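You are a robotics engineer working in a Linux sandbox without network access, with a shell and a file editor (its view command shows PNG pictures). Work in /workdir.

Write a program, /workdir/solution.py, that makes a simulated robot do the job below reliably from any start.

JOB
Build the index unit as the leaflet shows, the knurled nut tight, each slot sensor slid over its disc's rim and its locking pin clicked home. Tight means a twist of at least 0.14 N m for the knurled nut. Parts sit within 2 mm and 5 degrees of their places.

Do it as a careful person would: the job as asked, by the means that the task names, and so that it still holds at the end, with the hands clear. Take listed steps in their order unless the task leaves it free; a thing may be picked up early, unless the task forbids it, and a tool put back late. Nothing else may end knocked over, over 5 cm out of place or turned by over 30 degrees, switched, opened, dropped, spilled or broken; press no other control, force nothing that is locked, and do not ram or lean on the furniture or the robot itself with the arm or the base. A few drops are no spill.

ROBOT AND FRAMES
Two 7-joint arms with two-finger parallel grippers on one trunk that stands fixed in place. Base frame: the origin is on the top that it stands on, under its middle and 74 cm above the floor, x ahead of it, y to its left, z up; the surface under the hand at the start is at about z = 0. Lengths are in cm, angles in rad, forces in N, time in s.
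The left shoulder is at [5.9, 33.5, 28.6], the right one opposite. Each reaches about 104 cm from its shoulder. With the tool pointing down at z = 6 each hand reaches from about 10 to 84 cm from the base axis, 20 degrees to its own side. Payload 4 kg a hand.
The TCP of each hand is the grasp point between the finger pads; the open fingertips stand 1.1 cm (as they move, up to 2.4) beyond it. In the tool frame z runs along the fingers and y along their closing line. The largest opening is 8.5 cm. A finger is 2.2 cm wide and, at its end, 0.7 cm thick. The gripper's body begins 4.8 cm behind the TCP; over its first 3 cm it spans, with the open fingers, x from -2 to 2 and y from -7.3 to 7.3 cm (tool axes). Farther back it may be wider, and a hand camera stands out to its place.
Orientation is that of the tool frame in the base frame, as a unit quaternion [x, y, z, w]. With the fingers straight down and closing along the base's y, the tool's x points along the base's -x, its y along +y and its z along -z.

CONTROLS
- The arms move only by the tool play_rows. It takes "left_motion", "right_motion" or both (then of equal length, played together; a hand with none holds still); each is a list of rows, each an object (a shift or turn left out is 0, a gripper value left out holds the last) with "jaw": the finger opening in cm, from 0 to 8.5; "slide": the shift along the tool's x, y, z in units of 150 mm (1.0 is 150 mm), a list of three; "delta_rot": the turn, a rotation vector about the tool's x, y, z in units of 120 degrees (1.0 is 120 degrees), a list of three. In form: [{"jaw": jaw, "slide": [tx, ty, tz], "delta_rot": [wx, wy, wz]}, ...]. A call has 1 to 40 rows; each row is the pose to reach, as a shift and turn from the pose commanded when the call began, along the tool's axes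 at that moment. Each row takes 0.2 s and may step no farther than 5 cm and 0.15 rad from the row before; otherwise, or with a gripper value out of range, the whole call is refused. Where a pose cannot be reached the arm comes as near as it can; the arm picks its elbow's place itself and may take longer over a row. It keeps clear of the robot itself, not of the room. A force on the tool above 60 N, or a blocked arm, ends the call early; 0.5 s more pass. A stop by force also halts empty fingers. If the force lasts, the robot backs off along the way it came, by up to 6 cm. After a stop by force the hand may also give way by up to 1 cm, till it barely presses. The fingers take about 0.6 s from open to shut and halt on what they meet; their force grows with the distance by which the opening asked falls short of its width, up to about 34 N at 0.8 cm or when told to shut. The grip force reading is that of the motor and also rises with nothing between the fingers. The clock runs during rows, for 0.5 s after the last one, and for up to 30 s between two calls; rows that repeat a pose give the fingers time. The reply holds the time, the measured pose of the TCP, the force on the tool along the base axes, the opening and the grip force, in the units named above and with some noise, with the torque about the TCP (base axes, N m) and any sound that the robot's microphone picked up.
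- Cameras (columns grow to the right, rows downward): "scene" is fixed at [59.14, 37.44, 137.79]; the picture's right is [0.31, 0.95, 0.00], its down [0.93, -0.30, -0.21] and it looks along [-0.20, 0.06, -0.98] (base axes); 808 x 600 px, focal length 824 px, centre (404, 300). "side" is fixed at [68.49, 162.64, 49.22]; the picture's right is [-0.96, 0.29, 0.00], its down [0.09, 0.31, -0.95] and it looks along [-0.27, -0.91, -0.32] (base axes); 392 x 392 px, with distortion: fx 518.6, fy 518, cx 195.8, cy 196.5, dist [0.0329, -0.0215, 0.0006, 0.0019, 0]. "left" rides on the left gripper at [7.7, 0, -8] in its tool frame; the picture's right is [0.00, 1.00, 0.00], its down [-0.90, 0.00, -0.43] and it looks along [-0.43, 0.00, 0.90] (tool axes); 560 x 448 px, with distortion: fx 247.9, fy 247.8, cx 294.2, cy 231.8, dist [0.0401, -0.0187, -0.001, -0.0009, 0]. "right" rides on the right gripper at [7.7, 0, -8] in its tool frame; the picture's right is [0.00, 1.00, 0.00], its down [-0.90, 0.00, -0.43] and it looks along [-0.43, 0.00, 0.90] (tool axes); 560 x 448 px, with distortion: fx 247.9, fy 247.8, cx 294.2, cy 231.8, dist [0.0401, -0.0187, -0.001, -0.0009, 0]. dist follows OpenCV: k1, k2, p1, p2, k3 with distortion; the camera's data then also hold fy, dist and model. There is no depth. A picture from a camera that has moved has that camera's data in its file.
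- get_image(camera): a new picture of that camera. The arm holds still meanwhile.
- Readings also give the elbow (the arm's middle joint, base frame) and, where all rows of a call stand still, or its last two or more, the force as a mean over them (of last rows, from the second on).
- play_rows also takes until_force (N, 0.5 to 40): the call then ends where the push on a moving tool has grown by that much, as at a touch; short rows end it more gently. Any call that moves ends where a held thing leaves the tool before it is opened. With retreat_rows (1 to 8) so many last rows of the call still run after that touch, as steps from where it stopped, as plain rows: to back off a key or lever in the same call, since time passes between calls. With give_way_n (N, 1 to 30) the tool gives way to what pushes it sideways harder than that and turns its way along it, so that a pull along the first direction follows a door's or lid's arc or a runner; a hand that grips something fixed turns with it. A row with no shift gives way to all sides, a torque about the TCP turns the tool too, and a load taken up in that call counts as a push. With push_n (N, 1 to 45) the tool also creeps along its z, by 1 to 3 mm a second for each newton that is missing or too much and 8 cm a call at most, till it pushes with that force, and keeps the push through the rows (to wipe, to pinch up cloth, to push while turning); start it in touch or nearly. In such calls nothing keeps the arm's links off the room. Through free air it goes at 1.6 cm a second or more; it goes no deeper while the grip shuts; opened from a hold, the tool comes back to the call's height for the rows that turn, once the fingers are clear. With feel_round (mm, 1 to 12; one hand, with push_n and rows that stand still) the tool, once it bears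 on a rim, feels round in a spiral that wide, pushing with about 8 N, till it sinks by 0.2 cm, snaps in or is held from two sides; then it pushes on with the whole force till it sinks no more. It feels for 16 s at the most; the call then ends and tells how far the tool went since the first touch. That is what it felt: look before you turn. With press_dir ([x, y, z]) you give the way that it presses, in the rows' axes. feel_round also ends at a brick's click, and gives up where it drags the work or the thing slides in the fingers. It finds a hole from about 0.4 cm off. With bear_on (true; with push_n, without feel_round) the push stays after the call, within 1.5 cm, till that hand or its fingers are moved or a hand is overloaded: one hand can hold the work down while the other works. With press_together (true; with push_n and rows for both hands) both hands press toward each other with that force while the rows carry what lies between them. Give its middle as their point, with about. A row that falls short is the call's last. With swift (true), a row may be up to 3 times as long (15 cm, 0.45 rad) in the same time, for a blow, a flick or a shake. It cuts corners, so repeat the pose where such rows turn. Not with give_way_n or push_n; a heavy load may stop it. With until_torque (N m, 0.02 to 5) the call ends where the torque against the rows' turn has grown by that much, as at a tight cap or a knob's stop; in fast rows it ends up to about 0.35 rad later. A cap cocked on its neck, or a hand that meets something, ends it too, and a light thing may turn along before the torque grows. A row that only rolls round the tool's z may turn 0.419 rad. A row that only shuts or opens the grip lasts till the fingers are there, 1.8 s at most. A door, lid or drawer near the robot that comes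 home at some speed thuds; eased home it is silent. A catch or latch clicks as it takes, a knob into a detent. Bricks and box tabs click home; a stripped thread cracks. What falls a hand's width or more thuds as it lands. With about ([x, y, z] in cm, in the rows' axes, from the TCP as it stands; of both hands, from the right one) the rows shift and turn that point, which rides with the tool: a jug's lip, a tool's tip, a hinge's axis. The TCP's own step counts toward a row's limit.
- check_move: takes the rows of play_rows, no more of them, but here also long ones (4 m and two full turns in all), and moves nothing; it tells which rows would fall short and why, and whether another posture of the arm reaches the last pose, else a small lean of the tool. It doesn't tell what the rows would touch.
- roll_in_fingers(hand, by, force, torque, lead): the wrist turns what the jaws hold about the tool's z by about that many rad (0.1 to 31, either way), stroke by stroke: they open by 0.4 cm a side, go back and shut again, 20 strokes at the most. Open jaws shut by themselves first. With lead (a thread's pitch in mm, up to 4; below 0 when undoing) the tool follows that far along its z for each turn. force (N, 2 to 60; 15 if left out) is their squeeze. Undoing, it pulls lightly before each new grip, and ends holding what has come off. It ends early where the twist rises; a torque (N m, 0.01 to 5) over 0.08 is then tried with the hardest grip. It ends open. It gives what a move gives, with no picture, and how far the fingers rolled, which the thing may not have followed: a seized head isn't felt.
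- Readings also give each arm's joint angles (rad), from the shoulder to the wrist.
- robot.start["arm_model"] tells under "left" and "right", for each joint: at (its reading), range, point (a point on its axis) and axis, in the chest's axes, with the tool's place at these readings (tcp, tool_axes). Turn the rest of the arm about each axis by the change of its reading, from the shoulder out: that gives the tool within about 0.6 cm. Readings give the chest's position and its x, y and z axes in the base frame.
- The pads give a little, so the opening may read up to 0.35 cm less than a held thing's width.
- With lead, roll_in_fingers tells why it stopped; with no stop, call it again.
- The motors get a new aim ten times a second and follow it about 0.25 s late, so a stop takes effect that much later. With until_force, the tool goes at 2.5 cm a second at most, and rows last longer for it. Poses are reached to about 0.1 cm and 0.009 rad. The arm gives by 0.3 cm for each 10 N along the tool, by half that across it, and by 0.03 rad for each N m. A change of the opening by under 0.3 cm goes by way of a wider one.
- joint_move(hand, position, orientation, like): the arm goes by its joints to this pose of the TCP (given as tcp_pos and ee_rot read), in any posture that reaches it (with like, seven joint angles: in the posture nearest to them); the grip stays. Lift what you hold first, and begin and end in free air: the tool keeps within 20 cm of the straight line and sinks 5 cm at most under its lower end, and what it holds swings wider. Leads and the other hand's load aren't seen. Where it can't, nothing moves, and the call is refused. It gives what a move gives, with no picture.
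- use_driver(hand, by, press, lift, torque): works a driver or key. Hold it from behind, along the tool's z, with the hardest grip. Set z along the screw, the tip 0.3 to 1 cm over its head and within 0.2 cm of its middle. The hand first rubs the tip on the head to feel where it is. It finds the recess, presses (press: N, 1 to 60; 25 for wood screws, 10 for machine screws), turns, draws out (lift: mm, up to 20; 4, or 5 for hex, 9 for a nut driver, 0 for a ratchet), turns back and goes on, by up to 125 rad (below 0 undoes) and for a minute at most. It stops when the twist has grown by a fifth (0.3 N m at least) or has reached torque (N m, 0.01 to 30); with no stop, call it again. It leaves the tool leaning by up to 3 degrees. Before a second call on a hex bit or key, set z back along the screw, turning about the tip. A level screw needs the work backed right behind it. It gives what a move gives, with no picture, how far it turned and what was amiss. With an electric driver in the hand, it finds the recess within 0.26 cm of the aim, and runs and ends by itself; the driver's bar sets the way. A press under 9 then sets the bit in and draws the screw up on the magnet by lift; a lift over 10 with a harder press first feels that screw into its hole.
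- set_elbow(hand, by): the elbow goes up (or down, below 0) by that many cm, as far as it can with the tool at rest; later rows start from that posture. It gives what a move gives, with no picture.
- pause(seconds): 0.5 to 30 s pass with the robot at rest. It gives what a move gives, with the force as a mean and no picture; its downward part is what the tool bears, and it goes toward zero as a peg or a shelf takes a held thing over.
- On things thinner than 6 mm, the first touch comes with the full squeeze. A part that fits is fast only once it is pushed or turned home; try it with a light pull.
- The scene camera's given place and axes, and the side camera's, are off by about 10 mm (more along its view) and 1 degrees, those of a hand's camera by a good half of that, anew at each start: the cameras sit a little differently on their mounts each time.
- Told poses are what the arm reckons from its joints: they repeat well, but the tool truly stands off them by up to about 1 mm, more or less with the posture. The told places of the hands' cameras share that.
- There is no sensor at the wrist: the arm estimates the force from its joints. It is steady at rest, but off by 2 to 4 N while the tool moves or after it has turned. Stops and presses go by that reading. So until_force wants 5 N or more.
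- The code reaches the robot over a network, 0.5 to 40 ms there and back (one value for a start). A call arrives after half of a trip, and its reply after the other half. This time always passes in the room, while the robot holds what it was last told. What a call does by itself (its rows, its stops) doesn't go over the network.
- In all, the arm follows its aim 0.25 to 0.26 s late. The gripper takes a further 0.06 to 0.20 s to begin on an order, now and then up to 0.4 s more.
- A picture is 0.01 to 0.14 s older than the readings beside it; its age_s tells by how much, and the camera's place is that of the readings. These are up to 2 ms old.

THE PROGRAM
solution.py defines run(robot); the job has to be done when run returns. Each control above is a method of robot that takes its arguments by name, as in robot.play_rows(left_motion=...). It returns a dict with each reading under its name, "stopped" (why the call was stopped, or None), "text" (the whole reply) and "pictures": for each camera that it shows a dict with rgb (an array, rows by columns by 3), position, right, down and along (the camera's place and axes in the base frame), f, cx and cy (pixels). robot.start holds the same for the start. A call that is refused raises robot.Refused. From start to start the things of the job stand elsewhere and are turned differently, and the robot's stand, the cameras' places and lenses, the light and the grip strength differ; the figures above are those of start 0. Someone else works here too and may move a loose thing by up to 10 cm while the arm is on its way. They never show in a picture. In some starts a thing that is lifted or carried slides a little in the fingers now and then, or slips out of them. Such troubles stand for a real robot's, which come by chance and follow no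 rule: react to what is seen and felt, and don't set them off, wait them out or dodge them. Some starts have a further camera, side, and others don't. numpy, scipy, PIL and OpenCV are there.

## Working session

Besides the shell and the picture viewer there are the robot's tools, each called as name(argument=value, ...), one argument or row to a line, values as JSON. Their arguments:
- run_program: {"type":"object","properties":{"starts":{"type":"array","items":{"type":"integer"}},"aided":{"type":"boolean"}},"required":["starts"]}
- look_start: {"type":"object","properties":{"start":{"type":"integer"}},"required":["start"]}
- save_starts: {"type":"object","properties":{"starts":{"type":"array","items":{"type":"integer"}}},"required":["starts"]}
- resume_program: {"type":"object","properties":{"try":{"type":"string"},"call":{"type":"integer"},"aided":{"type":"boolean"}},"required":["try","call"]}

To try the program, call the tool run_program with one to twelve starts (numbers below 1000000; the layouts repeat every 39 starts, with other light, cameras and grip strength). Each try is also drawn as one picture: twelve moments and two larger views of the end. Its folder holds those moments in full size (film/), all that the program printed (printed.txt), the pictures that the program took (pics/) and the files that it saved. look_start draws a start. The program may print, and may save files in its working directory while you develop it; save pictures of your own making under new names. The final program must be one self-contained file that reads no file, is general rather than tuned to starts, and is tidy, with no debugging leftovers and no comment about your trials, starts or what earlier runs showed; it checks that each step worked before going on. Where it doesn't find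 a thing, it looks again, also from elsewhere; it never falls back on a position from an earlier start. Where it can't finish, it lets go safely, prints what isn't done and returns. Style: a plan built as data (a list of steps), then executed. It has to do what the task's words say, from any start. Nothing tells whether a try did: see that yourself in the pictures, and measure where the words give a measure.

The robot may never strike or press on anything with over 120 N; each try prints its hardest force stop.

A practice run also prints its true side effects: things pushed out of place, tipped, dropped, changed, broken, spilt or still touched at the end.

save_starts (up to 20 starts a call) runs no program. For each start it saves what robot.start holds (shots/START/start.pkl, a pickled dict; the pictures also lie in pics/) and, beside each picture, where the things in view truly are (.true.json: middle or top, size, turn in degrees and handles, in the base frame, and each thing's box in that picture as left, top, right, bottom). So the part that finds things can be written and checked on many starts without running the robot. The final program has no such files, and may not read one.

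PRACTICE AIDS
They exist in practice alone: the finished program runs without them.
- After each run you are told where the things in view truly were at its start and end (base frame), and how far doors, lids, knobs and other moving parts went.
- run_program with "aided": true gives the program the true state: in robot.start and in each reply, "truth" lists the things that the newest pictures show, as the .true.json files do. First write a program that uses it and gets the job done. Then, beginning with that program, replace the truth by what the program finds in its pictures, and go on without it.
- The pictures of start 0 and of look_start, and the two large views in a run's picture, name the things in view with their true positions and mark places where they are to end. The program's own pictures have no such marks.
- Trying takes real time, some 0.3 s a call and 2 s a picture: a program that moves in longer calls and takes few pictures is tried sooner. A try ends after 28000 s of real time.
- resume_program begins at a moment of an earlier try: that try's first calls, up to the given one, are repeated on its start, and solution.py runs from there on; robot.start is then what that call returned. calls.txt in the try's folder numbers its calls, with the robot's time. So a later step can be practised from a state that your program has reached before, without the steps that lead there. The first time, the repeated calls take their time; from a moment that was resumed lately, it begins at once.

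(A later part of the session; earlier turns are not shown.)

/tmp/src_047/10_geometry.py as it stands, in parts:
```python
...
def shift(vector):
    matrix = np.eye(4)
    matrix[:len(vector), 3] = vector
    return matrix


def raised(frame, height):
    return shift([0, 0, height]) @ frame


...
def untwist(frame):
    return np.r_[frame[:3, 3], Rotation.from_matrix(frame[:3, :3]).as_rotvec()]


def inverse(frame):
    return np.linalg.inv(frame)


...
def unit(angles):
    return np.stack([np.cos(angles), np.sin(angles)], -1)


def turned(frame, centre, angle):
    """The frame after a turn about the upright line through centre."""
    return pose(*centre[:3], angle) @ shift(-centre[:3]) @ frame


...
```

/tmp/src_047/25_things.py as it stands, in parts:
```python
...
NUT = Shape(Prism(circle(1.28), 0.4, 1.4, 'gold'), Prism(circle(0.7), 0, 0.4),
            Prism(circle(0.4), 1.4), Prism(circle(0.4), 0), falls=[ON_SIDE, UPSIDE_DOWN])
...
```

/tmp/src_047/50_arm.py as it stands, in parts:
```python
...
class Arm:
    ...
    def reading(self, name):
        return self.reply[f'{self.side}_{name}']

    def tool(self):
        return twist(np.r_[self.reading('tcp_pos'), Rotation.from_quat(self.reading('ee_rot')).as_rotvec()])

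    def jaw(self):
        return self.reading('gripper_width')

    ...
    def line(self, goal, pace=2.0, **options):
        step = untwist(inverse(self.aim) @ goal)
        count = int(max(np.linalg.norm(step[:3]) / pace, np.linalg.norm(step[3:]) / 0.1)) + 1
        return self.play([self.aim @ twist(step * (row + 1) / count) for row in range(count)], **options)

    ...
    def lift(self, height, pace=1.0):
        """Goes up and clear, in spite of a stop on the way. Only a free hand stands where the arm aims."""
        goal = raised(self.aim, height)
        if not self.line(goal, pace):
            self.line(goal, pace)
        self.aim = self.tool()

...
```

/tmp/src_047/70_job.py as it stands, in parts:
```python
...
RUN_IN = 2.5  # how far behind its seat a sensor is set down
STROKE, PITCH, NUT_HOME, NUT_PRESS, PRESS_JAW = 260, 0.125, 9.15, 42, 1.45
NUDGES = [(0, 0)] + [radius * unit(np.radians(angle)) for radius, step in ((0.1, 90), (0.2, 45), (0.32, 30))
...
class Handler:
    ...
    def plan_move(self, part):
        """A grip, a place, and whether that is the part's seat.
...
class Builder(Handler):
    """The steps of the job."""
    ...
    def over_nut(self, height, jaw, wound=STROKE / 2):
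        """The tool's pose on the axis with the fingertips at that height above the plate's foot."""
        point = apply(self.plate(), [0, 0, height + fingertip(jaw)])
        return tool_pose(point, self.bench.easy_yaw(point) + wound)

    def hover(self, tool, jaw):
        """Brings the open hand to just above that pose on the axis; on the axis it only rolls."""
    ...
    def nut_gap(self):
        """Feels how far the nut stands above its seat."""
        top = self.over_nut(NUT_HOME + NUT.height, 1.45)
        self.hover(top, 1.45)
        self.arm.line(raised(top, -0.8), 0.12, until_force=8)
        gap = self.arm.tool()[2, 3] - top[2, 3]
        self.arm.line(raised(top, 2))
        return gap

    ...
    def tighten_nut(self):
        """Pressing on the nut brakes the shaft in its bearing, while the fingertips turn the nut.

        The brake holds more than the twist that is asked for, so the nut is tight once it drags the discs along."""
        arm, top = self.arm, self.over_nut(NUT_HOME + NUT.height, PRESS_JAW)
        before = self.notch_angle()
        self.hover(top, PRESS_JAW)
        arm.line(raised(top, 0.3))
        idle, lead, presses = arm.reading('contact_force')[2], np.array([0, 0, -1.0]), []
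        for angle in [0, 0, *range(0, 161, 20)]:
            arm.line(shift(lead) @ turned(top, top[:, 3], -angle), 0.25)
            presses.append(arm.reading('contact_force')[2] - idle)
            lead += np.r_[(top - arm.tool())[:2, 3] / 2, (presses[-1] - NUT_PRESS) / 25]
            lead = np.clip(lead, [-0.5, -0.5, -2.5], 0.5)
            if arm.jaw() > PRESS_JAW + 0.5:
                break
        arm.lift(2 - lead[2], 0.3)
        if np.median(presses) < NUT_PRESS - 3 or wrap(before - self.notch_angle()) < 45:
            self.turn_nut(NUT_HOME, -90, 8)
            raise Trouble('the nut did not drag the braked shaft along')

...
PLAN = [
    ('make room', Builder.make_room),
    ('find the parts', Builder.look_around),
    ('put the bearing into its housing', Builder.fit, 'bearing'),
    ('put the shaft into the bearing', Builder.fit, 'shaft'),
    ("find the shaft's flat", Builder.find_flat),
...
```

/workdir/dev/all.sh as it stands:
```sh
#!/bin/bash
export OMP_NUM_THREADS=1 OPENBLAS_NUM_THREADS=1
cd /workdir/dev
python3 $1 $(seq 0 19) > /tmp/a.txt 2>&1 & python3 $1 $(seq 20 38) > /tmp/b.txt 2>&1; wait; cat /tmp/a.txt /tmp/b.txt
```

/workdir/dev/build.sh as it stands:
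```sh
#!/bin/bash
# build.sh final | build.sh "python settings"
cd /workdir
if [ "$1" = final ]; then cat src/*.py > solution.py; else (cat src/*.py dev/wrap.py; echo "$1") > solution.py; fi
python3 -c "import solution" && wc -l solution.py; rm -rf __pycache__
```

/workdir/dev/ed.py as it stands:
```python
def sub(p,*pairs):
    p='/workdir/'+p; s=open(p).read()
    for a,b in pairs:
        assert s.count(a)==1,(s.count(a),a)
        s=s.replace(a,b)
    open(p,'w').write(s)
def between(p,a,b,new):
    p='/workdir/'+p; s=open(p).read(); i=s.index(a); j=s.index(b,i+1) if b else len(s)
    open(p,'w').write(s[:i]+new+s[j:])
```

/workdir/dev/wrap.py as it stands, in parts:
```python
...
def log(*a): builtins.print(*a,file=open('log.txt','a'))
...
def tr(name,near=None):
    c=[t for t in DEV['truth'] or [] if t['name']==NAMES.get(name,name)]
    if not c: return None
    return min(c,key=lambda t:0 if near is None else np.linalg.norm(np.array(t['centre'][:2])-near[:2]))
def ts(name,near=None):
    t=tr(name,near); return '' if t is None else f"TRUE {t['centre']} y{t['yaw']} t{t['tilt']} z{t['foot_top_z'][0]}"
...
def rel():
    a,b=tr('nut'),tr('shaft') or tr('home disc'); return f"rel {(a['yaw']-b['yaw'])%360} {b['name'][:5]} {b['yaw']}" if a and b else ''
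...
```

```bash
cd /workdir && sed -n '/STEP run_nut_down/,/STEP tighten/p' runs/047_start8/log.txt | sed -E 's/  */ /g; s/rows \[[^]]*\]//; s/TRUE \[[^]]*\]//; s/err \[[^]]*\]//' | cut -c1-130 | sed -n '8,42p'
```

```text
 . 211 398.9  y-50 t0  F [0.6, -0.6, 0.8] -0.12 w 1.48  y-147.0 t0 z9.8 rel 126.0 index 87.0
 . 212 399.6  y-50 t0  F [0.9, -0.8, 1.3] -0.11 w 1.48  y-147.0 t0 z9.8 rel 126.0 index 87.0
 . 214 402.8 rows {'jaw': 6.0} [36.06 33.25 15.03] y-50 t0  F [-0.2, 0.2, 0.2] -0.08 w 6.0  y-147.0 t0 z9.8 rel 126.0 index 87.0
 . 215 404.3 rows {'until_force': 10} [36.06 33.25 12.53] y-50 t0  F [0.8, 0.2, 0.6] 0.24 w 6.0  y-147.0 t0 z9.8 rel 126.0 index 8
 . 216 405.4 rows {'jaw': 0.0} [36.06 33.25 12.53] y-50 t0  F [0.6, 0.1, 0.1] 0.15 w 2.56  y-147.0 t1 z9.8 rel 126.0 index 87.0
 . 217 406.1  y-50 t0  F [-1.6, 0.0, 9.4] 0.09 w 2.56  y-147.0 t0 z9.8 rel 126.0 index 87.0
 . 218 410.7  y-207 t0  F [3.5, -1.9, 7.6] 0.09 w 2.56  y55.0 t0 z9.8 rel 329.0 index 86.0
 . 219 413.8  y50 t0  F [-1.4, -0.2, 7.7] 0.22 w 2.56  y-47.0 t0 z9.7 rel 227.0 index 86.0
 . 220 414.5  y50 t0  F [0.9, 0.4, -0.2] 0.16 w 2.56  y-47.0 t0 z9.7 rel 227.0 index 86.0
 . 221 415.6 rows {'jaw': 6.0} [36.06 33.25 12.44] y50 t0  F [-1.3, -1.9, -0.9] 0.09 w 6.04  y-47.0 t0 z9.7 rel 227.0 index 86.0
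 . 222 416.6  y50 t0  F [0.1, -0.6, -0.6] 0.03 w 6.04  y-47.0 t0 z9.7 rel 227.0 index 86.0
 . 223 417.3  y50 t0  F [0.3, -0.6, -0.5] 0.01 w 6.04  y-47.0 t0 z9.7 rel 227.0 index 86.0
 . 224 421.2  y-50 t0  F [0.7, -0.7, 0.6] 0.16 w 6.04  y-47.0 t0 z9.7 rel 227.0 index 86.0
 . 226 424.8 rows {'jaw': 6.0} [36.06 33.25 14.94] y-50 t0  F [-1.3, 0.4, -0.6] 0.14 w 6.04  y-47.0 t0 z9.7 rel 227.0 index 86.0
 . 227 426.3 rows {'until_force': 10} [36.06 33.25 12.44] y-50 t0  F [0.7, -1.1, 1.0] 0.05 w 6.04  y-47.0 t0 z9.7 rel 227.0 index 
 . 228 427.9 rows {'jaw': 0.0} [36.06 33.25 12.44] y-50 t0  F [1.1, -1.2, 1.6] 0.14 w 2.6  y-47.0 t0 z9.7 rel 227.0 index 86.0
 . 229 428.6  y-50 t0  F [-1.2, -0.4, 11.0] 0.02 w 2.6  y-47.0 t0 z9.7 rel 227.0 index 86.0
 . 230 433.1  y-207 t0  F [4.6, 0.1, 9.2] 0.04 w 2.6  y155.0 t0 z9.7 rel 70.0 index 85.0
 . 231 436.3  y50 t0  F [-0.3, -0.2, 8.1] -0.07 w 2.6  y53.0 t0 z9.6 rel 329.0 index 84.0
 . 232 437.0  y50 t0  F [1.0, -0.3, 0.0] -0.04 w 2.6  y53.0 t0 z9.6 rel 329.0 index 84.0
 . 233 438.1 rows {'jaw': 6.0} [36.06 33.25 12.35] y50 t0  F [1.7, 0.3, -0.4] -0.15 w 6.08  y53.0 t0 z9.6 rel 329.0 index 84.0
 . 234 439.1  y50 t0  F [1.6, -0.1, -0.2] -0.23 w 6.04  y53.0 t0 z9.6 rel 329.0 index 84.0
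 . 235 439.8  y50 t0  F [1.9, -0.8, -0.4] -0.24 w 6.04  y53.0 t0 z9.6 rel 329.0 index 84.0
 . 236 443.7  y-50 t0  F [0.4, -0.7, 0.0] -0.07 w 6.08  y53.0 t0 z9.6 rel 329.0 index 84.0
 . 238 447.0 rows {'jaw': 6.0} [36.06 33.25 14.85] y-50 t0  F [1.5, 0.2, 0.5] 0.01 w 6.08  y53.0 t0 z9.6 rel 329.0 index 84.0
 . 239 448.5 rows {'until_force': 10} [36.06 33.25 12.35] y-50 t0  F [-0.8, -0.9, 0.9] -0.07 w 6.04  y53.0 t0 z9.6 rel 329.0 index
 . 240 449.8 rows {'jaw': 0.0} [36.06 33.25 12.35] y-50 t0  F [-0.3, -0.7, 1.3] -0.16 w 2.56  y53.0 t0 z9.6 rel 329.0 index 84.0
 . 241 450.6  y-50 t0  F [-2.1, -0.5, 12.8] -0.12 w 2.56  y53.0 t0 z9.6 rel 329.0 index 84.0
 . 242 455.1  y-207 t0  F [3.1, -0.7, 7.3] 0.03 w 2.56  y-105.0 t0 z9.6 rel 171.0 index 84.0
 . 243 458.2  y50 t0  F [-1.7, 0.3, 7.7] -0.09 w 2.56  y153.0 t0 z9.5 rel 70.0 index 83.0
 . 244 458.9  y50 t0  F [0.5, 0.5, 0.3] -0.05 w 2.56  y152.0 t0 z9.5 rel 69.0 index 83.0
 . 245 460.1 rows {'jaw': 6.0} [36.06 33.25 12.26] y50 t0  F [-0.1, 0.5, 1.1] -0.03 w 6.08  y152.0 t0 z9.5 rel 69.0 index 83.0
 . 246 461.0  y50 t0  F [-0.5, -0.2, -0.9] -0.22 w 6.08  y152.0 t0 z9.5 rel 69.0 index 83.0
 . 247 461.7  y50 t0  F [-0.6, -0.4, -0.5] -0.13 w 6.08  y152.0 t0 z9.5 rel 69.0 index 83.0
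 . 248 465.7  y-50 t0  F [0.2, 0.4, -0.4] -0.11 w 6.08  y152.0 t0 z9.5 rel 69.0 index 83.0
```

```bash
cd /workdir && grep "STEP tighten" runs/047_start8/log.txt; cat > dev/x1.py <<'E'

def experiment(self):
    arm, top = self.arm, self.over_nut(NUT_HOME + NUT.height, PRESS_JAW, 60)
    self.hover(top, PRESS_JAW); arm.line(raised(top, 0.3))
    idle = arm.reading('contact_force')[2]
    def series(name, force, side=(0,0), n=40):
        lead=np.array([0,0,-force/21 if force else .3]); T=[];Y=[];F=[];T2=[]
        want=shift(side)@top
        arm.line(shift(lead)@top,.25)
        for k in range(n):
            goal=shift(lead)@turned(top,top[:,3],-40*(k%2==0))
            arm.line(goal,.25)
            F.append(np.array(arm.reading('contact_force'))-[0,0,idle]); T.append(arm.reading('torque')[2]); Y.append(untwist(arm.tool()@inverse(goal))[5])
            if force:
                lead+=np.r_[(want-arm.tool())[:2,3]/3,(F[-1][2]-force)/40]; lead=np.clip(lead,[-.8,-.8,-2.9],.8)
            arm.line(arm.aim); T2.append(arm.reading('torque')[2])
            if arm.jaw()>PRESS_JAW+.5: break
        m=len(T)//2*2; d=lambda A:(np.array(A[:m:2])-A[1:m:2])/2
        log('RES',name,m,'F',np.mean(F,0),'torque %.3f+-%.3f later %.3f'%(d(T).mean(),d(T).std()/np.sqrt(m/2),d(T2).mean()),'give %.3f+-%.3f'%(d(Y).mean()/.03,d(Y).std()/.03/np.sqrt(m/2)),rel(),ts('shaft'),arm.jaw())
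        arm.line(raised(top,.5),.3); arm.lift(.3); arm.line(raised(top,.3),jaw=PRESS_JAW)
    series('air',0); series('20',20); series('42',42); series('42 side .1',42,(.1,0),20); series('42 side .2',42,(.2,0),20); series('52',52,n=20)
    log('RES end',rel(),ts('shaft'))
Builder.tighten_nut=experiment
PLAN[:]=[('tighten',experiment)]
E
dev/build.sh "RESUME=('047_start8',$(grep -m1 'STEP tighten' runs/047_start8/log.txt | sed -E 's/.*call ([0-9]+).*/\1/'),'tighten');ATTEMPTS=1
$(cat dev/x1.py)"; (dev/all.sh mock.py > /tmp/mock.txt 2>&1 &)
```

```text
STEP tighten_nut call 356 real 1126
1752 solution.py
```

resume_program(
  try="047_start8",
  call=356,
  aided=true,
)

```text
start 8: the program ran to its end; ended at 1192 s after 389 calls; force stops 21, the hardest at 67 N; side effects: none; picture: runs/048_start8/film.png
truly, at the start (base frame, cm): ball bearing middle [19.4, 38.4, 0.8], turned 98.0 degrees; index shaft middle [6.3, 18.9, 4.1], turned 29.0 degrees; timing pulley middle [43.5, 47.3, 0.9], turned 86.0 degrees; slotted disc middle [29.3, 56.2, 0.6], turned 146.0 degrees; spacer ring middle [35.7, 62.7, 0.5], turned 158.0 degrees; home disc middle [54.6, 42.0, 0.6], turned -151.0 degrees; short slot sensor middle [43.6, 55.4, 2.8], turned -56.0 degrees; tall slot sensor middle [20.9, 31.4, 3.9], turned 43.0 degrees; knurled nut middle [35.5, 50.0, 0.7], turned 7.0 degrees; locking pin middle [34.8, 22.3, 1.8], turned 101.0 degrees; locking pin middle [38.8, 24.0, 1.8], turned 135.0 degrees; index unit leaflet middle [51.7, 16.0, 13.3], turned -131.0 degrees; shaft board middle [25.1, 15.2, 1.1], turned -135.0 degrees
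truly, at the end (base frame, cm): ball bearing middle [36.1, 33.2, 2.5], turned 42.0 degrees; index shaft middle [36.1, 33.2, 5.9], turned -150.0 degrees; timing pulley middle [36.1, 33.2, 5.0], turned -150.0 degrees; slotted disc middle [36.1, 33.2, 6.5], turned -151.0 degrees; spacer ring middle [36.1, 33.3, 7.5], turned -125.0 degrees; home disc middle [36.1, 33.2, 8.6], turned -150.0 degrees; short slot sensor middle [43.6, 55.4, 2.8], turned -56.0 degrees; tall slot sensor middle [20.9, 31.4, 3.9], turned 43.0 degrees; knurled nut middle [36.1, 33.2, 9.9], turned -119.0 degrees; locking pin middle [34.8, 22.3, 1.8], turned 101.0 degrees; locking pin middle [38.8, 24.0, 1.8], turned 135.0 degrees; index unit leaflet middle [51.7, 16.0, 13.3], turned -131.0 degrees; shaft board middle [25.1, 15.2, 1.1], turned -135.0 degrees
The index unit is built.
```

```bash
cd /workdir; grep -E "RES|Trace|Error" runs/048*/log.txt | cut -c1-250; cat /tmp/mock.txt | grep -E '\[|Error' ; wc -l /tmp/mock.txt
```

```text
RES air 40 F [ 2.6  -0.75 -0.85] torque 0.001+-0.010 later -0.003 give -0.008+-0.013 rel 44.0 index -160.0 TRUE [36.0, 33.2, 5.9] y-160.0 t0 z1.8 1.44
RES 20 40 F [ 1.71 -1.76 20.15] torque 0.082+-0.010 later 0.035 give 0.170+-0.012 rel 34.0 index -144.0 TRUE [36.1, 33.3, 5.9] y-144.0 t0 z1.8 1.44
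RES 42 40 F [ 0.39  0.07 42.3 ] torque 0.152+-0.014 later 0.090 give 0.253+-0.014 rel 24.0 index -134.0 TRUE [36.0, 33.2, 5.9] y-134.0 t0 z1.8 1.56
RES 42 side .1 20 F [-2.27 -0.53 42.63] torque 0.178+-0.018 later 0.070 give 0.245+-0.015 rel 23.0 index -134.0 TRUE [36.1, 33.2, 5.9] y-134.0 t0 z1.8 1.52
RES 42 side .2 20 F [-4.75 -0.93 42.73] torque 0.085+-0.009 later 0.038 give 0.153+-0.013 rel 64.0 index -175.0 TRUE [36.1, 33.2, 5.9] y-175.0 t0 z1.8 1.6
RES 52 20 F [ 0.5  -0.51  7.85] torque 0.019+-0.011 later 0.005 give 5.633+-0.123 rel 31.0 index -150.0 TRUE [36.1, 33.2, 5.9] y-150.0 t1 z1.8 1.44
RES end rel 31.0 index -150.0 TRUE [36.1, 33.2, 5.9] y-150.0 t0 z1.8
39 /tmp/mock.txt
```

```bash
cd /workdir; cat > dev/x2.py <<'E'

def experiment(self):
    arm=self.arm
    for force,jaw,side in VARIANTS:
        top=self.over_nut(NUT_HOME + NUT.height, jaw)
        self.hover(top, jaw); arm.line(raised(top, 0.3))
        idle,lead,o=arm.reading('contact_force')[2],np.array([0,0,-1.0]),[]
        for angle in [0,0,*range(0,241,20)]:
            want=shift(side*unit(np.radians(2*angle))*(angle>0))@turned(top,top[:,3],-angle)
            ok=arm.line(shift(lead)@want,.25)
            F=np.array(arm.reading('contact_force'))-[0,0,idle]
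            lead+=np.r_[(want-arm.tool())[:2,3]/2*(angle==0),(F[2]-force)/25*ok]; lead=np.clip(lead,[-.5,-.5,-2.6],.5)
            o.append(f"{F[2]:.0f}/{np.hypot(*F[:2]):.0f}N w{arm.jaw():.1f} r{44-float(rel().split()[1]):.0f} t{tr('shaft')['tilt']}"+'!'*(not ok))
            if arm.jaw()>jaw+.6: break
        arm.lift(2-lead[2],.3)
        log('RES',force,jaw,side,' | '.join(o),rel(),ts('shaft'))
Builder.tighten_nut=experiment
PLAN[:]=[('tighten',experiment)]
E
dev/build.sh "RESUME=('047_start8',356,'tighten');ATTEMPTS=1;VARIANTS=[(42,1.2,0),(48,1.2,0),(42,1.2,.2),(48,1.2,.2),(48,1.2,.3)]
$(cat dev/x2.py)"
```

```text
1746 solution.py
```

resume_program(
  try="047_start8",
  call=356,
  aided=true,
)

```text
start 8: the program ran to its end; ended at 828 s after 109 calls; force stops 0; side effects: none; picture: runs/049_start8/film.png
truly, at the start (base frame, cm): ball bearing middle [19.4, 38.4, 0.8], turned 98.0 degrees; index shaft middle [6.3, 18.9, 4.1], turned 29.0 degrees; timing pulley middle [43.5, 47.3, 0.9], turned 86.0 degrees; slotted disc middle [29.3, 56.2, 0.6], turned 146.0 degrees; spacer ring middle [35.7, 62.7, 0.5], turned 158.0 degrees; home disc middle [54.6, 42.0, 0.6], turned -151.0 degrees; short slot sensor middle [43.6, 55.4, 2.8], turned -56.0 degrees; tall slot sensor middle [20.9, 31.4, 3.9], turned 43.0 degrees; knurled nut middle [35.5, 50.0, 0.7], turned 7.0 degrees; locking pin middle [34.8, 22.3, 1.8], turned 101.0 degrees; locking pin middle [38.8, 24.0, 1.8], turned 135.0 degrees; index unit leaflet middle [51.7, 16.0, 13.3], turned -131.0 degrees; shaft board middle [25.1, 15.2, 1.1], turned -135.0 degrees
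truly, at the end (base frame, cm): ball bearing middle [36.1, 33.3, 2.5], turned 21.0 degrees; index shaft middle [36.1, 33.3, 5.9], turned 112.0 degrees; timing pulley middle [36.1, 33.2, 5.0], turned 112.0 degrees; slotted disc middle [36.1, 33.3, 6.5], turned 111.0 degrees; home disc middle [36.1, 33.2, 8.6], turned 112.0 degrees; short slot sensor middle [43.6, 55.4, 2.8], turned -56.0 degrees; tall slot sensor middle [20.9, 31.4, 3.9], turned 43.0 degrees; knurled nut middle [36.1, 33.3, 9.9], turned 135.0 degrees; locking pin middle [34.8, 22.3, 1.8], turned 101.0 degrees; locking pin middle [38.8, 24.0, 1.8], turned 135.0 degrees; index unit leaflet middle [51.7, 16.0, 13.3], turned -131.0 degrees; shaft board middle [25.1, 15.2, 1.1], turned -135.0 degrees
The index unit is built.
```

```bash
cd /workdir; grep -E "RES|Trace|Error" runs/049*/log.txt | cut -c1-550
```

```text
RES 42 1.2 0 25/5N w1.3 r0 t0 | 41/8N w1.4 r0 t1 | 43/7N w1.3 r-1 t0 | 40/4N w1.3 r14 t0 | 40/4N w1.3 r16 t0 | 43/3N w1.3 r21 t0 | 42/2N w1.3 r21 t0 | 43/1N w1.3 r21 t0 | 44/3N w1.3 r21 t0 | 42/2N w1.3 r21 t0 | 42/2N w1.3 r21 t1 | 43/3N w1.3 r21 t0 | 43/5N w1.3 r21 t0 | 41/4N w1.3 r21 t0 | 42/4N w1.3 r21 t0 rel 23.0 index -18.0 TRUE [36.1, 33.2, 5.9] y-18.0 t0 z1.8
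RES 48 1.2 0 28/4N w1.2 r21 t0 | 50/9N w1.4 r21 t0 | 48/8N w1.4 r21 t0 | 45/4N w1.3 r21 t0 | 47/5N w1.3 r20 t0 | 50/4N w1.3 r20 t0 | 46/2N w1.3 r21 t0 | 48/4N w1.3 r21 t0 | 47/2N w1.3 r21 t0 | 48/3N w1.3 r20 t0 | 47/3N w1.3 r20 t0 | 47/2N w1.3 r20 t0 | 50/4N w1.3 r21 t0 | 48/5N w1.3 r20 t0 | 48/5N w1.4 r20 t0 rel 23.0 index 102.0 TRUE [36.1, 33.3, 5.9] y102.0 t0 z1.8
RES 42 1.2 0.2 28/5N w1.2 r21 t0 | 44/8N w1.3 r21 t0 | 44/8N w1.4 r21 t0 | 41/9N w1.3 r21 t0 | 41/7N w1.3 r20 t0 | 42/5N w1.3 r21 t0 | 40/1N w1.2 r21 t0 | 41/2N w1.3 r21 t0 | 41/4N w1.3 r21 t0 | 40/4N w1.3 r21 t1 | 44/4N w1.3 r21 t1 | 2/3N w1.2 r21 t0! | 42/3N w1.3 r21 t0 | 43/7N w1.3 r20 t1 | 41/6N w1.3 r20 t1 rel 23.0 index -133.0 TRUE [36.1, 33.3, 5.9] y-133.0 t0 z1.8
RES 48 1.2 0.2 28/5N w1.2 r21 t0 | 50/8N w1.4 r21 t0 | 47/7N w1.3 r21 t0 | 46/7N w1.3 r20 t0 | 48/5N w1.3 r20 t0 | 48/3N w1.2 r20 t0 | 45/1N w1.2 r20 t0 | 47/3N w1.3 r20 t0 | 50/4N w1.4 r20 t0 | 46/3N w1.3 r20 t0 | 47/5N w1.3 r21 t1 | 47/3N w1.3 r21 t1 | 50/6N w1.3 r20 t0 | 48/6N w1.3 r21 t0 | 48/3N w1.3 r20 t0 rel 23.0 index -13.0 TRUE [36.1, 33.3, 5.9] y-13.0 t0 z1.8
RES 48 1.2 0.3 25/7N w1.2 r21 t0 | 47/10N w1.4 r20 t0 | 47/9N w1.3 r20 t0 | 50/10N w1.4 r21 t0 | 48/8N w1.3 r21 t0 | 46/6N w1.2 r21 t0 | 49/4N w1.3 r21 t0 | 45/2N w1.3 r21 t0 | 52/4N w1.4 r21 t0 | 47/5N w1.4 r21 t1 | 52/6N w1.4 r21 t2 | 47/6N w1.3 r21 t1 | 47/5N w1.3 r21 t0 | 51/6N w1.3 r21 t0 | 49/4N w1.3 r21 t0 rel 23.0 index 112.0 TRUE [36.1, 33.3, 5.9] y112.0 t0 z1.8
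```

```bash
cd /workdir; python3 - <<'E'
exec(open('dev/ed.py').read())
sub('src/70_job.py',("260, 0.125, 9.15, 42, 1.45","260, 0.125, 9.15, 46, 1.2"),
("top = self.over_nut(NUT_HOME + NUT.height, 1.45)\n        self.hover(top, 1.45)","top = self.over_nut(NUT_HOME + NUT.height, PRESS_JAW)\n        self.hover(top, PRESS_JAW)"),
('''            arm.line(shift(lead) @ turned(top, top[:, 3], -angle), 0.25)
            presses.append(arm.reading('contact_force')[2] - idle)
            lead += np.r_[(top - arm.tool())[:2, 3] / 2, (presses[-1] - NUT_PRESS) / 25]
            lead = np.clip(lead, [-0.5, -0.5, -2.5], 0.5)
            if arm.jaw() > PRESS_JAW + 0.5:
''','''            steady = arm.line(shift(lead) @ turned(top, top[:, 3], -angle), 0.25)
            presses.append(arm.reading('contact_force')[2] - idle)
            lead += np.r_[(top - arm.tool())[:2, 3] / 2, (presses[-1] - NUT_PRESS) / 25] if steady else [0, 0, 0.1]
            lead = np.clip(lead, [-0.5, -0.5, -2.8], 0.5)
            if arm.jaw() > PRESS_JAW + 0.6:
'''),
("np.median(presses) < NUT_PRESS - 3","np.median(presses) < NUT_PRESS - 4"))
E
cat /tmp/mock.txt | cut -c1-150; dev/build.sh "ATTEMPTS=5"
```

```text
0 c9 0 0 0 0 0 0 0 0x9 0x9 -5 22 19s
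1 c9 0 5 0 0 0 0 0 12x-2R,0x9 0x9 -5 12 23s
2 c9 0 0 0 0 0 0 0 12x9 12x9 -5 22 21s
3 c9 0 5 0 0 0 0 0 5x9 0x9 22 22 20s
4 c9 0 0 0 0 0 0 0 -12x31 0x9 0 12 20s
5 c9 0 0 -12 0 0 0 0 0x9 5x9 -5 22 19s
6 c10 0 0 0 0 0 0 0 32x9 12x9 -5 12 22s
7 c8 22 0 5 0 0 0 0 45x-1 32x-6R,0x9 32 22 55s
8 c9 22 22 0 0 0 0 0 0x9 22x9 0 12 25s
9 c10 0 0 0 0 0 0 0 22x6R,0x9 0x9 -5 12 29s
10 c9 0 0 0 0 0 0 0 0x9 0x9 -12 12 24s
11 c9 0 5 22 0 0 0 0 0x9 22x9 -5 12 23s
12 c9 0 0 0 0 5 0 0 0x9 45x9 32 12 21s
13 c9 5 5 0 0 0 0 0 32x9R,0x9 0x9 -45 12 31s
14 c9 0 22 0 0 0 0 0 0x9 12x9 -5 12 28s
15 c9 0 5 0 5 0 0 0 22x-2 32x-6R,0x9 -5 12 30s
16 c9 0 0 0 0 0 0 0 22x6R,0x9 0x9 -5 12 32s
17 c8 5 32 22 0 22 0 0 0x-1R,45x-1 22x5R,0x9 32 12 111s
18 c9 0 22 5 0 0 0 0 22x-6R,0x9 0x9 -5 12 31s
19 c9 22 0 0 0 0 0 0 12x9R,0x9 22x9 0 12 28s
20 c10 0 0 0 0 0 0 0 12x9 0x9 -5 12 21s
21 c9 0 0 0 0 0 0 12R,0 22x6R,0x9 0x9 -5 12 29s
22 c9 0 32 12 0 0 0 0 0x9 22x9 -5 12 23s
23 c9 0 32 0 0 0 0 0 5x9 0x9 22 12 21s
24 c9 12 0 0 0 5 0 0 0x-5R,0x9 32x9 5 22 21s
25 c9 0 0 12 0 0 0 0 0x9 0x9 -5 32 19s
26 c9 0 12 0 0 5 0 0 5x9 -32x9 0 12 19s
27 c9 0 5 0 5 0 0 0 0x9 0x9 12 22 18s
28 c10 0 0 0 0 0 0 0 22x-6R,0x9 0x9 -5 12 31s
29 c9 0 0 32 0 0 5 0 32x-6R,0x9 22x9 -45 12 37s
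30 c9 0 0 0 0 0 0 -22R,0 0x9 -22x-2 -5 12 32s
31 c10 0 22 0 0 0 0 0 0x9 0x9 -5 5>5R88z0.6,-62>26 78s
32 c9 0 12 0 0 0 0 0 22x5R,0x9 0x9 5 12 32s
33 c9 0 0 32 0 0 0 12R,0 0x9 12x9 5 12 30s
34 c10 0 0 0 0 0 0 0 22x5R,0x9 0x9 -5 12 35s
35 c9 0 0 22 12 22 0 0 0x9 -12x9 -45 5>5R88z0.6,22>-66 41s
36 c9 0 0 0 0 12 0 0 0x9 5x9 32 22 22s
37 c9 0 12 -5 0 0 0 0 0x9 22x-5R,0x9 0 32 38s
38 c9 0 0 0 0 0 0 0 22x-2 22x9 -5 12 27s
1728 solution.py
```

run_program(
  starts=[17,39,40,51,54,60,65,72],
  aided=true,
)

```text
start 17: the program ran to its end; ended at 2032 s after 851 calls; force stops 0; side effects: none; picture: runs/050_start17/film.png
truly, at the start (base frame, cm): ball bearing middle [27.2, 47.3, 0.8], turned -104.0 degrees; index shaft middle [2.7, 24.9, 4.1], turned -15.0 degrees; timing pulley middle [20.0, 32.8, 0.9], turned -4.0 degrees; slotted disc middle [32.4, 57.5, 0.6], turned 105.0 degrees; spacer ring middle [24.3, 37.5, 0.5], turned 105.0 degrees; home disc middle [46.0, 36.9, 0.6], turned -119.0 degrees; short slot sensor middle [3.4, 10.1, 2.8], turned 87.0 degrees; tall slot sensor middle [7.1, 18.6, 3.9], turned 139.0 degrees; knurled nut middle [37.4, 51.8, 0.7], turned 25.0 degrees; locking pin middle [26.3, 34.1, 1.8], turned -126.0 degrees; locking pin middle [24.8, 13.2, 1.8], turned -126.0 degrees; index unit leaflet middle [43.3, 6.0, 13.3], turned -141.0 degrees; shaft board middle [18.0, 8.1, 1.1], turned -135.0 degrees
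truly, at the end (base frame, cm): ball bearing middle [29.0, 26.2, 2.5], turned -161.0 degrees; index shaft middle [29.0, 26.1, 5.9], turned -133.0 degrees; timing pulley middle [29.0, 26.2, 5.0], turned -132.0 degrees; slotted disc middle [28.9, 26.1, 6.5], turned -134.0 degrees; spacer ring middle [28.9, 26.2, 7.5], turned 165.0 degrees; home disc middle [28.9, 26.2, 8.6], turned -134.0 degrees; short slot sensor middle [36.3, 45.5, 2.8], turned 15.0 degrees; tall slot sensor middle [7.1, 18.6, 3.9], turned 139.0 degrees; knurled nut middle [29.0, 26.1, 9.9], turned -125.0 degrees; locking pin middle [26.3, 34.1, 1.8], turned -126.0 degrees; locking pin middle [24.8, 13.2, 1.8], turned -126.0 degrees; index unit leaflet middle [43.3, 6.0, 13.3], turned -141.0 degrees; shaft board middle [18.0, 8.1, 1.1], turned -135.0 degrees
Stopped, since no grip takes the short sensor to its place. Not done: slide the short sensor in; slide the tall sensor in; pin the short sensor; pin the tall sensor; check the notch; check the unit; take the hand away

start 39: the program ran to its end; ended at 1158 s after 567 calls; force stops 0; side effects: none; picture: runs/050_start39/film.png
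truly, at the start (base frame, cm): ball bearing middle [58.9, 52.6, 0.8], turned 120.0 degrees; index shaft middle [37.5, 58.5, 4.1], turned -75.0 degrees; timing pulley middle [40.8, 66.9, 0.9], turned 108.0 degrees; slotted disc middle [56.7, 64.7, 0.6], turned 15.0 degrees; spacer ring middle [47.1, 57.2, 0.5], turned 105.0 degrees; home disc middle [47.2, 73.7, 0.6], turned -168.0 degrees; short slot sensor middle [26.8, 16.8, 2.8], turned 19.0 degrees; tall slot sensor middle [32.1, 49.2, 3.9], turned 43.0 degrees; knurled nut middle [59.7, 45.7, 0.7], turned 0.0 degrees; locking pin middle [29.3, 35.4, 1.8], turned -120.0 degrees; locking pin middle [21.0, 35.8, 1.8], turned -61.0 degrees; index unit leaflet middle [57.8, 22.0, 13.3], turned -136.0 degrees; shaft board middle [35.7, 25.8, 1.1], turned -135.0 degrees
truly, at the end (base frame, cm): ball bearing middle [46.6, 43.9, 2.5], turned 110.0 degrees; index shaft middle [46.6, 43.8, 5.9], turned -135.0 degrees; timing pulley middle [46.6, 43.8, 5.0], turned -136.0 degrees; slotted disc middle [46.6, 43.8, 6.5], turned -135.0 degrees; spacer ring middle [46.7, 43.8, 7.5], turned 41.0 degrees; home disc middle [46.6, 43.9, 8.6], turned -135.0 degrees; short slot sensor middle [43.3, 40.5, 4.0], turned -135.0 degrees; tall slot sensor middle [50.0, 47.2, 5.1], turned 45.0 degrees; knurled nut middle [46.6, 43.8, 9.9], turned 92.0 degrees; locking pin middle [42.3, 39.5, 2.2], turned 166.0 degrees; locking pin middle [51.0, 48.2, 2.2], turned -31.0 degrees; index unit leaflet middle [57.8, 22.0, 13.3], turned -136.0 degrees; shaft board middle [35.7, 25.8, 1.1], turned -135.0 degrees
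The index unit is built.

start 40: the program ran to its end; ended at 1240 s after 590 calls; force stops 0; side effects: none; picture: runs/050_start40/film.png
truly, at the start (base frame, cm): ball bearing middle [52.5, 53.4, 0.8], turned 124.0 degrees; index shaft middle [28.0, 28.4, 4.1], turned 85.0 degrees; timing pulley middle [28.2, 49.0, 0.9], turned 175.0 degrees; slotted disc middle [41.7, 52.1, 0.6], turned -122.0 degrees; spacer ring middle [43.0, 72.5, 0.5], turned 145.0 degrees; home disc middle [33.4, 59.8, 0.6], turned -173.0 degrees; short slot sensor middle [20.8, 23.5, 2.8], turned 125.0 degrees; tall slot sensor middle [27.5, 10.3, 3.9], turned -32.0 degrees; knurled nut middle [50.7, 37.9, 0.7], turned -146.0 degrees; locking pin middle [35.5, 43.2, 1.8], turned 1.0 degrees; locking pin middle [24.5, 31.1, 1.8], turned 154.0 degrees; shaft board middle [32.2, 22.3, 1.1], turned -135.0 degrees; index unit leaflet middle [61.3, 21.4, 13.3], turned -147.0 degrees
truly, at the end (base frame, cm): ball bearing middle [43.1, 40.3, 2.5], turned 98.0 degrees; index shaft middle [43.1, 40.3, 5.9], turned -136.0 degrees; timing pulley middle [43.1, 40.4, 5.0], turned -136.0 degrees; slotted disc middle [43.1, 40.3, 6.5], turned -135.0 degrees; spacer ring middle [43.1, 40.3, 7.5], turned -118.0 degrees; home disc middle [43.1, 40.3, 8.6], turned -135.0 degrees; short slot sensor middle [39.8, 37.0, 4.0], turned -134.0 degrees; tall slot sensor middle [46.5, 43.6, 5.1], turned 45.0 degrees; knurled nut middle [43.1, 40.3, 9.9], turned 146.0 degrees; locking pin middle [38.8, 36.0, 2.2], turned 31.0 degrees; locking pin middle [47.4, 44.6, 2.2], turned -161.0 degrees; index unit leaflet middle [61.3, 21.4, 13.3], turned -147.0 degrees; shaft board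 middle [32.2, 22.3, 1.1], turned -135.0 degrees
The index unit is built.

start 51: the program ran to its end; ended at 616 s after 298 calls; force stops 0; side effects: ix nut on the floor; picture: runs/050_start51/film.png
truly, at the start (base frame, cm): ball bearing middle [34.9, 55.8, 0.8], turned 41.0 degrees; index shaft middle [43.6, 32.1, 4.1], turned -143.0 degrees; timing pulley middle [40.3, 64.2, 0.9], turned 164.0 degrees; slotted disc middle [50.8, 38.5, 0.6], turned 39.0 degrees; spacer ring middle [27.6, 44.2, 0.5], turned 37.0 degrees; home disc middle [54.4, 63.8, 0.6], turned -163.0 degrees; short slot sensor middle [35.5, 4.5, 2.8], turned -105.0 degrees; tall slot sensor middle [14.7, 40.3, 3.9], turned -36.0 degrees; knurled nut middle [44.3, 71.6, 0.7], turned 128.0 degrees; locking pin middle [13.6, 26.3, 1.8], turned 27.0 degrees; locking pin middle [27.1, 27.0, 1.8], turned 75.0 degrees; shaft board middle [32.2, 22.3, 1.1], turned -135.0 degrees; index unit leaflet middle [59.9, 24.1, 13.3], turned -128.0 degrees
truly, at the end (base frame, cm): ball bearing middle [43.1, 40.3, 2.5], turned 25.0 degrees; index shaft middle [43.1, 40.3, 5.9], turned -129.0 degrees; timing pulley middle [43.1, 40.3, 5.0], turned -126.0 degrees; slotted disc middle [43.1, 40.4, 6.5], turned -128.0 degrees; spacer ring middle [43.1, 40.4, 7.5], turned 7.0 degrees; home disc middle [43.1, 40.4, 8.6], turned -128.0 degrees; short slot sensor middle [35.5, 4.5, 2.8], turned -105.0 degrees; tall slot sensor middle [14.7, 40.3, 3.9], turned -36.0 degrees; knurled nut middle [-53.3, 151.0, -72.7], turned -21.0 degrees; locking pin middle [13.6, 26.3, 1.8], turned 27.0 degrees; locking pin middle [27.1, 27.0, 1.8], turned 75.0 degrees; index unit leaflet middle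 [59.9, 24.1, 13.3], turned -128.0 degrees; shaft board middle [32.2, 22.3, 1.1], turned -135.0 degrees
Stopped, since the nut was not found. Not done: set the nut on the thread; run the nut down; tighten the nut; turn the notch toward the stripe; slide the short sensor in; slide the tall sensor in; pin the short sensor; pin the tall sensor; check the notch; check the unit; take the hand away

start 54: the program ran to its end; ended at 1785 s after 758 calls; force stops 0; side effects: none; picture: runs/050_start54/film.png
truly, at the start (base frame, cm): ball bearing middle [25.9, 55.2, 0.8], turned 54.0 degrees; index shaft middle [26.6, 41.9, 4.1], turned -85.0 degrees; timing pulley middle [35.8, 61.0, 0.9], turned 142.0 degrees; slotted disc middle [29.1, 35.6, 0.6], turned -129.0 degrees; spacer ring middle [41.6, 52.2, 0.5], turned 57.0 degrees; home disc middle [48.2, 55.9, 0.6], turned 138.0 degrees; short slot sensor middle [22.7, 29.9, 2.8], turned -63.0 degrees; tall slot sensor middle [16.5, 35.9, 3.9], turned 126.0 degrees; knurled nut middle [55.9, 61.5, 0.7], turned -150.0 degrees; locking pin middle [34.7, 48.8, 1.8], turned 131.0 degrees; locking pin middle [35.4, 6.7, 1.8], turned 8.0 degrees; shaft board middle [32.2, 22.3, 1.1], turned -135.0 degrees; index unit leaflet middle [60.6, 22.2, 13.3], turned -142.0 degrees
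truly, at the end (base frame, cm): ball bearing middle [43.1, 40.3, 2.5], turned -12.0 degrees; index shaft middle [43.2, 40.3, 5.9], turned -135.0 degrees; timing pulley middle [43.1, 40.3, 5.0], turned -135.0 degrees; slotted disc middle [43.1, 40.3, 6.5], turned -132.0 degrees; spacer ring middle [43.2, 40.4, 7.5], turned -171.0 degrees; home disc middle [43.2, 40.4, 8.6], turned -135.0 degrees; short slot sensor middle [39.8, 37.0, 4.0], turned -135.0 degrees; tall slot sensor middle [46.4, 43.7, 5.1], turned 45.0 degrees; knurled nut middle [43.2, 40.3, 9.9], turned 116.0 degrees; locking pin middle [38.8, 36.0, 2.2], turned 146.0 degrees; locking pin middle [47.4, 44.6, 2.2], turned 143.0 degrees; index unit leaflet middle [60.6, 22.2, 13.3], turned -142.0 degrees; shaft board middle [32.2, 22.3, 1.1], turned -135.0 degrees
The index unit is built.

start 60: the program ran to its end; ended at 1171 s after 585 calls; force stops 0; side effects: none; picture: runs/050_start60/film.png
truly, at the start (base frame, cm): ball bearing middle [44.6, 63.1, 0.8], turned -116.0 degrees; index shaft middle [30.7, 37.6, 4.1], turned 149.0 degrees; timing pulley middle [43.5, 72.2, 0.9], turned -139.0 degrees; slotted disc middle [34.1, 61.9, 0.6], turned -99.0 degrees; spacer ring middle [36.1, 54.7, 0.5], turned 137.0 degrees; home disc middle [58.8, 55.2, 0.6], turned 162.0 degrees; short slot sensor middle [22.2, 31.3, 2.8], turned -178.0 degrees; tall slot sensor middle [29.7, 52.9, 3.9], turned 18.0 degrees; knurled nut middle [23.8, 40.1, 0.7], turned -107.0 degrees; locking pin middle [37.1, 30.2, 1.8], turned -85.0 degrees; locking pin middle [21.5, 50.2, 1.8], turned -157.0 degrees; index unit leaflet middle [58.6, 21.1, 13.3], turned -123.0 degrees; shaft board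 middle [32.2, 22.3, 1.1], turned -135.0 degrees
truly, at the end (base frame, cm): ball bearing middle [43.2, 40.3, 2.5], turned -146.0 degrees; index shaft middle [43.2, 40.3, 5.9], turned -136.0 degrees; timing pulley middle [43.2, 40.3, 5.0], turned -136.0 degrees; slotted disc middle [43.2, 40.3, 6.5], turned -136.0 degrees; spacer ring middle [43.2, 40.3, 7.5], turned 180.0 degrees; home disc middle [43.2, 40.3, 8.6], turned -136.0 degrees; short slot sensor middle [39.8, 37.0, 4.0], turned -134.0 degrees; tall slot sensor middle [46.5, 43.7, 5.1], turned 45.0 degrees; knurled nut middle [43.2, 40.3, 9.9], turned 69.0 degrees; locking pin middle [47.5, 44.6, 2.2], turned 94.0 degrees; locking pin middle [38.8, 36.0, 2.2], turned 24.0 degrees; index unit leaflet middle [58.6, 21.1, 13.3], turned -123.0 degrees; shaft board middle [32.2, 22.3, 1.1], turned -135.0 degrees
The index unit is built.

start 65: the program ran to its end; ended at 1353 s after 702 calls; force stops 0; side effects: none; picture: runs/050_start65/film.png
truly, at the start (base frame, cm): ball bearing middle [39.8, 27.7, 0.8], turned -113.0 degrees; index shaft middle [24.5, 42.0, 4.1], turned 83.0 degrees; timing pulley middle [28.2, 55.3, 0.9], turned -11.0 degrees; slotted disc middle [52.1, 48.8, 0.6], turned -85.0 degrees; spacer ring middle [64.6, 32.6, 0.5], turned 101.0 degrees; home disc middle [34.9, 46.2, 0.6], turned 156.0 degrees; short slot sensor middle [29.0, 34.6, 2.8], turned 17.0 degrees; tall slot sensor middle [18.3, 29.2, 3.9], turned 20.0 degrees; knurled nut middle [36.7, 64.8, 0.7], turned -64.0 degrees; locking pin middle [18.6, 4.3, 1.8], turned 16.0 degrees; locking pin middle [23.9, 19.4, 1.8], turned -135.0 degrees; index unit leaflet middle [45.6, 11.5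, 13.3], turned -134.0 degrees; shaft board middle [18.7, 14.2, 1.1], turned -149.0 degrees
truly, at the end (base frame, cm): ball bearing middle [36.1, 33.2, 2.5], turned 97.0 degrees; index shaft middle [36.1, 33.2, 5.9], turned -135.0 degrees; timing pulley middle [36.1, 33.3, 5.0], turned -138.0 degrees; slotted disc middle [36.1, 33.3, 6.5], turned -140.0 degrees; spacer ring middle [36.1, 33.2, 7.5], turned -146.0 degrees; home disc middle [36.1, 33.2, 8.6], turned -137.0 degrees; short slot sensor middle [32.7, 29.9, 4.0], turned -135.0 degrees; tall slot sensor middle [39.4, 36.6, 5.1], turned 46.0 degrees; knurled nut middle [36.1, 33.2, 9.9], turned 168.0 degrees; locking pin middle [31.8, 28.9, 2.2], turned 121.0 degrees; locking pin middle [40.4, 37.5, 2.2], turned -119.0 degrees; index unit leaflet middle [45.6, 11.5, 13.3], turned -134.0 degrees; shaft board middle [18.7, 14.1, 1.1], turned -149.0 degrees
The index unit is built.

start 72: the program ran to its end; ended at 1263 s after 615 calls; force stops 1, the hardest at 60 N; side effects: none; picture: runs/050_start72/film.png
truly, at the start (base frame, cm): ball bearing middle [56.1, 50.7, 0.8], turned -23.0 degrees; index shaft middle [16.6, 10.6, 4.1], turned 53.0 degrees; timing pulley middle [15.6, 25.1, 0.9], turned 77.0 degrees; slotted disc middle [49.4, 45.8, 0.6], turned -168.0 degrees; spacer ring middle [34.7, 50.3, 0.5], turned -17.0 degrees; home disc middle [43.1, 56.7, 0.6], turned -141.0 degrees; short slot sensor middle [30.6, 40.2, 2.8], turned -123.0 degrees; tall slot sensor middle [33.2, 2.3, 3.9], turned -157.0 degrees; knurled nut middle [22.3, 42.8, 0.7], turned 41.0 degrees; locking pin middle [22.2, 49.5, 1.8], turned -113.0 degrees; locking pin middle [26.2,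 24.7, 1.8], turned -86.0 degrees; index unit leaflet middle [53.5, 19.7, 13.3], turned -137.0 degrees; shaft board middle [25.1, 15.2, 1.1], turned -135.0 degrees
truly, at the end (base frame, cm): ball bearing middle [36.1, 33.2, 2.5], turned -56.0 degrees; index shaft middle [36.1, 33.2, 5.9], turned -135.0 degrees; timing pulley middle [36.1, 33.2, 5.0], turned 45.0 degrees; slotted disc middle [36.1, 33.2, 6.5], turned -135.0 degrees; spacer ring middle [36.1, 33.2, 7.5], turned -2.0 degrees; home disc middle [36.1, 33.2, 8.6], turned -135.0 degrees; short slot sensor middle [32.7, 29.9, 4.0], turned -135.0 degrees; tall slot sensor middle [39.4, 36.6, 5.1], turned 45.0 degrees; knurled nut middle [36.1, 33.2, 9.9], turned -149.0 degrees; locking pin middle [31.7, 28.9, 2.2], turned 83.0 degrees; locking pin middle [40.4, 37.6, 2.2], turned 20.0 degrees; index unit leaflet middle [53.5, 19.7, 13.3], turned -137.0 degrees; shaft board middle [25.1, 15.2, 1.1], turned -135.0 degrees
The index unit is built.
```

```bash
cd /workdir && cat > dev/sum.sh <<'E'
#!/bin/bash
cd /workdir; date
for d in runs/$1_*; do echo "== ${d#runs/} $(tail -1 $d/log.txt) nut $(grep '  nut_gap' $d/log.txt | sed -E 's/ *nut_gap (\S+).*rel ([0-9]+).*/\1:\2/' | tr '\n' ' ')> $(grep -o 'rel [0-9.]* index' $d/log.txt | tail -1 | cut -d' ' -f2)"
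awk '/^STEP/{s=$2" "$3} /TROUBLE|RELAY|OUT |  SHORT |Traceback|Error/{sub(/the arm was stopped on its way.*left the tool.*/,"SLIP"); sub(/plan_move.*RELAY.*/,"R"); sub(/TROUBLE /,""); gsub(/  +/," "); printf "%s:%s; ", s, substr($0,1,70); n=1} END{if(n)print ""}' $d/log.txt; done
E
chmod +x dev/sum.sh; dev/sum.sh 050
```

```text
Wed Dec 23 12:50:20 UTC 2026
== 050_start17 END 849 real 2766 nut 0.70:109 0.04:28 0.02:27 > 8.0
fit pulley: OUT a move was refused: it found no way there; nothing moved; fit pulley: OUT a move was refused: it found no way there; nothing moved; fit short: R; fit short: OUT the arm fell short of a pose; fit short: SHORT [('left hand out of reach, approached as far as the arm can', '; fit short: OUT the arm fell short of a pose; fit short: SHORT [('left hand out of reach, approached as far as the arm can', '; fit short: OUT the arm fell short of a pose; fit short: SHORT [('left hand out of reach, approached as far as the arm can', '; fit short: there is no free way; fit short: there is no free way; fit short: R; fit short: R; fit short: R; fit short: R; fit short: R; fit short: no grip takes the short sensor to its place; fit short: R; fit short: R; fit short: R; fit short: R; fit short: R; fit short: no grip takes the short sensor to its place; fit short: R; fit short: R; fit short: R; fit short: R; fit short: R; fit short: no grip takes the short sensor to its place; 
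== 050_start39 END 567 real 1698 nut 0.64:331 -0.01:248 -0.03:248 > 227.0
== 050_start40 END 590 real 1931 nut 0.67:23 0.01:302 0.02:303 > 282.0
fit short: R; 
== 050_start51 END 298 real 951 nut > 108.0
fit spacer: SLIP; fit nut: SLIP; 
== 050_start54 END 758 real 2828 nut 0.65:353 0.04:271 -0.01:271 -0.01:271 > 251.0
fit bearing: the bearing is no longer there; fit shaft: SLIP; fit tall: R; fit tall: R; 
== 050_start60 END 585 real 1728 nut 0.68:306 0.01:228 0.05:228 > 205.0
fit nut: R; fit short: R; 
== 050_start65 END 702 real 2001 nut 0.73:45 0.08:324 0.07:324 > 303.0
== 050_start72 END 615 real 1897 nut 0.65:87 -0.01:5 -0.01:4 > 346.0
fit pulley: SLIP; fit nut: R; 
```

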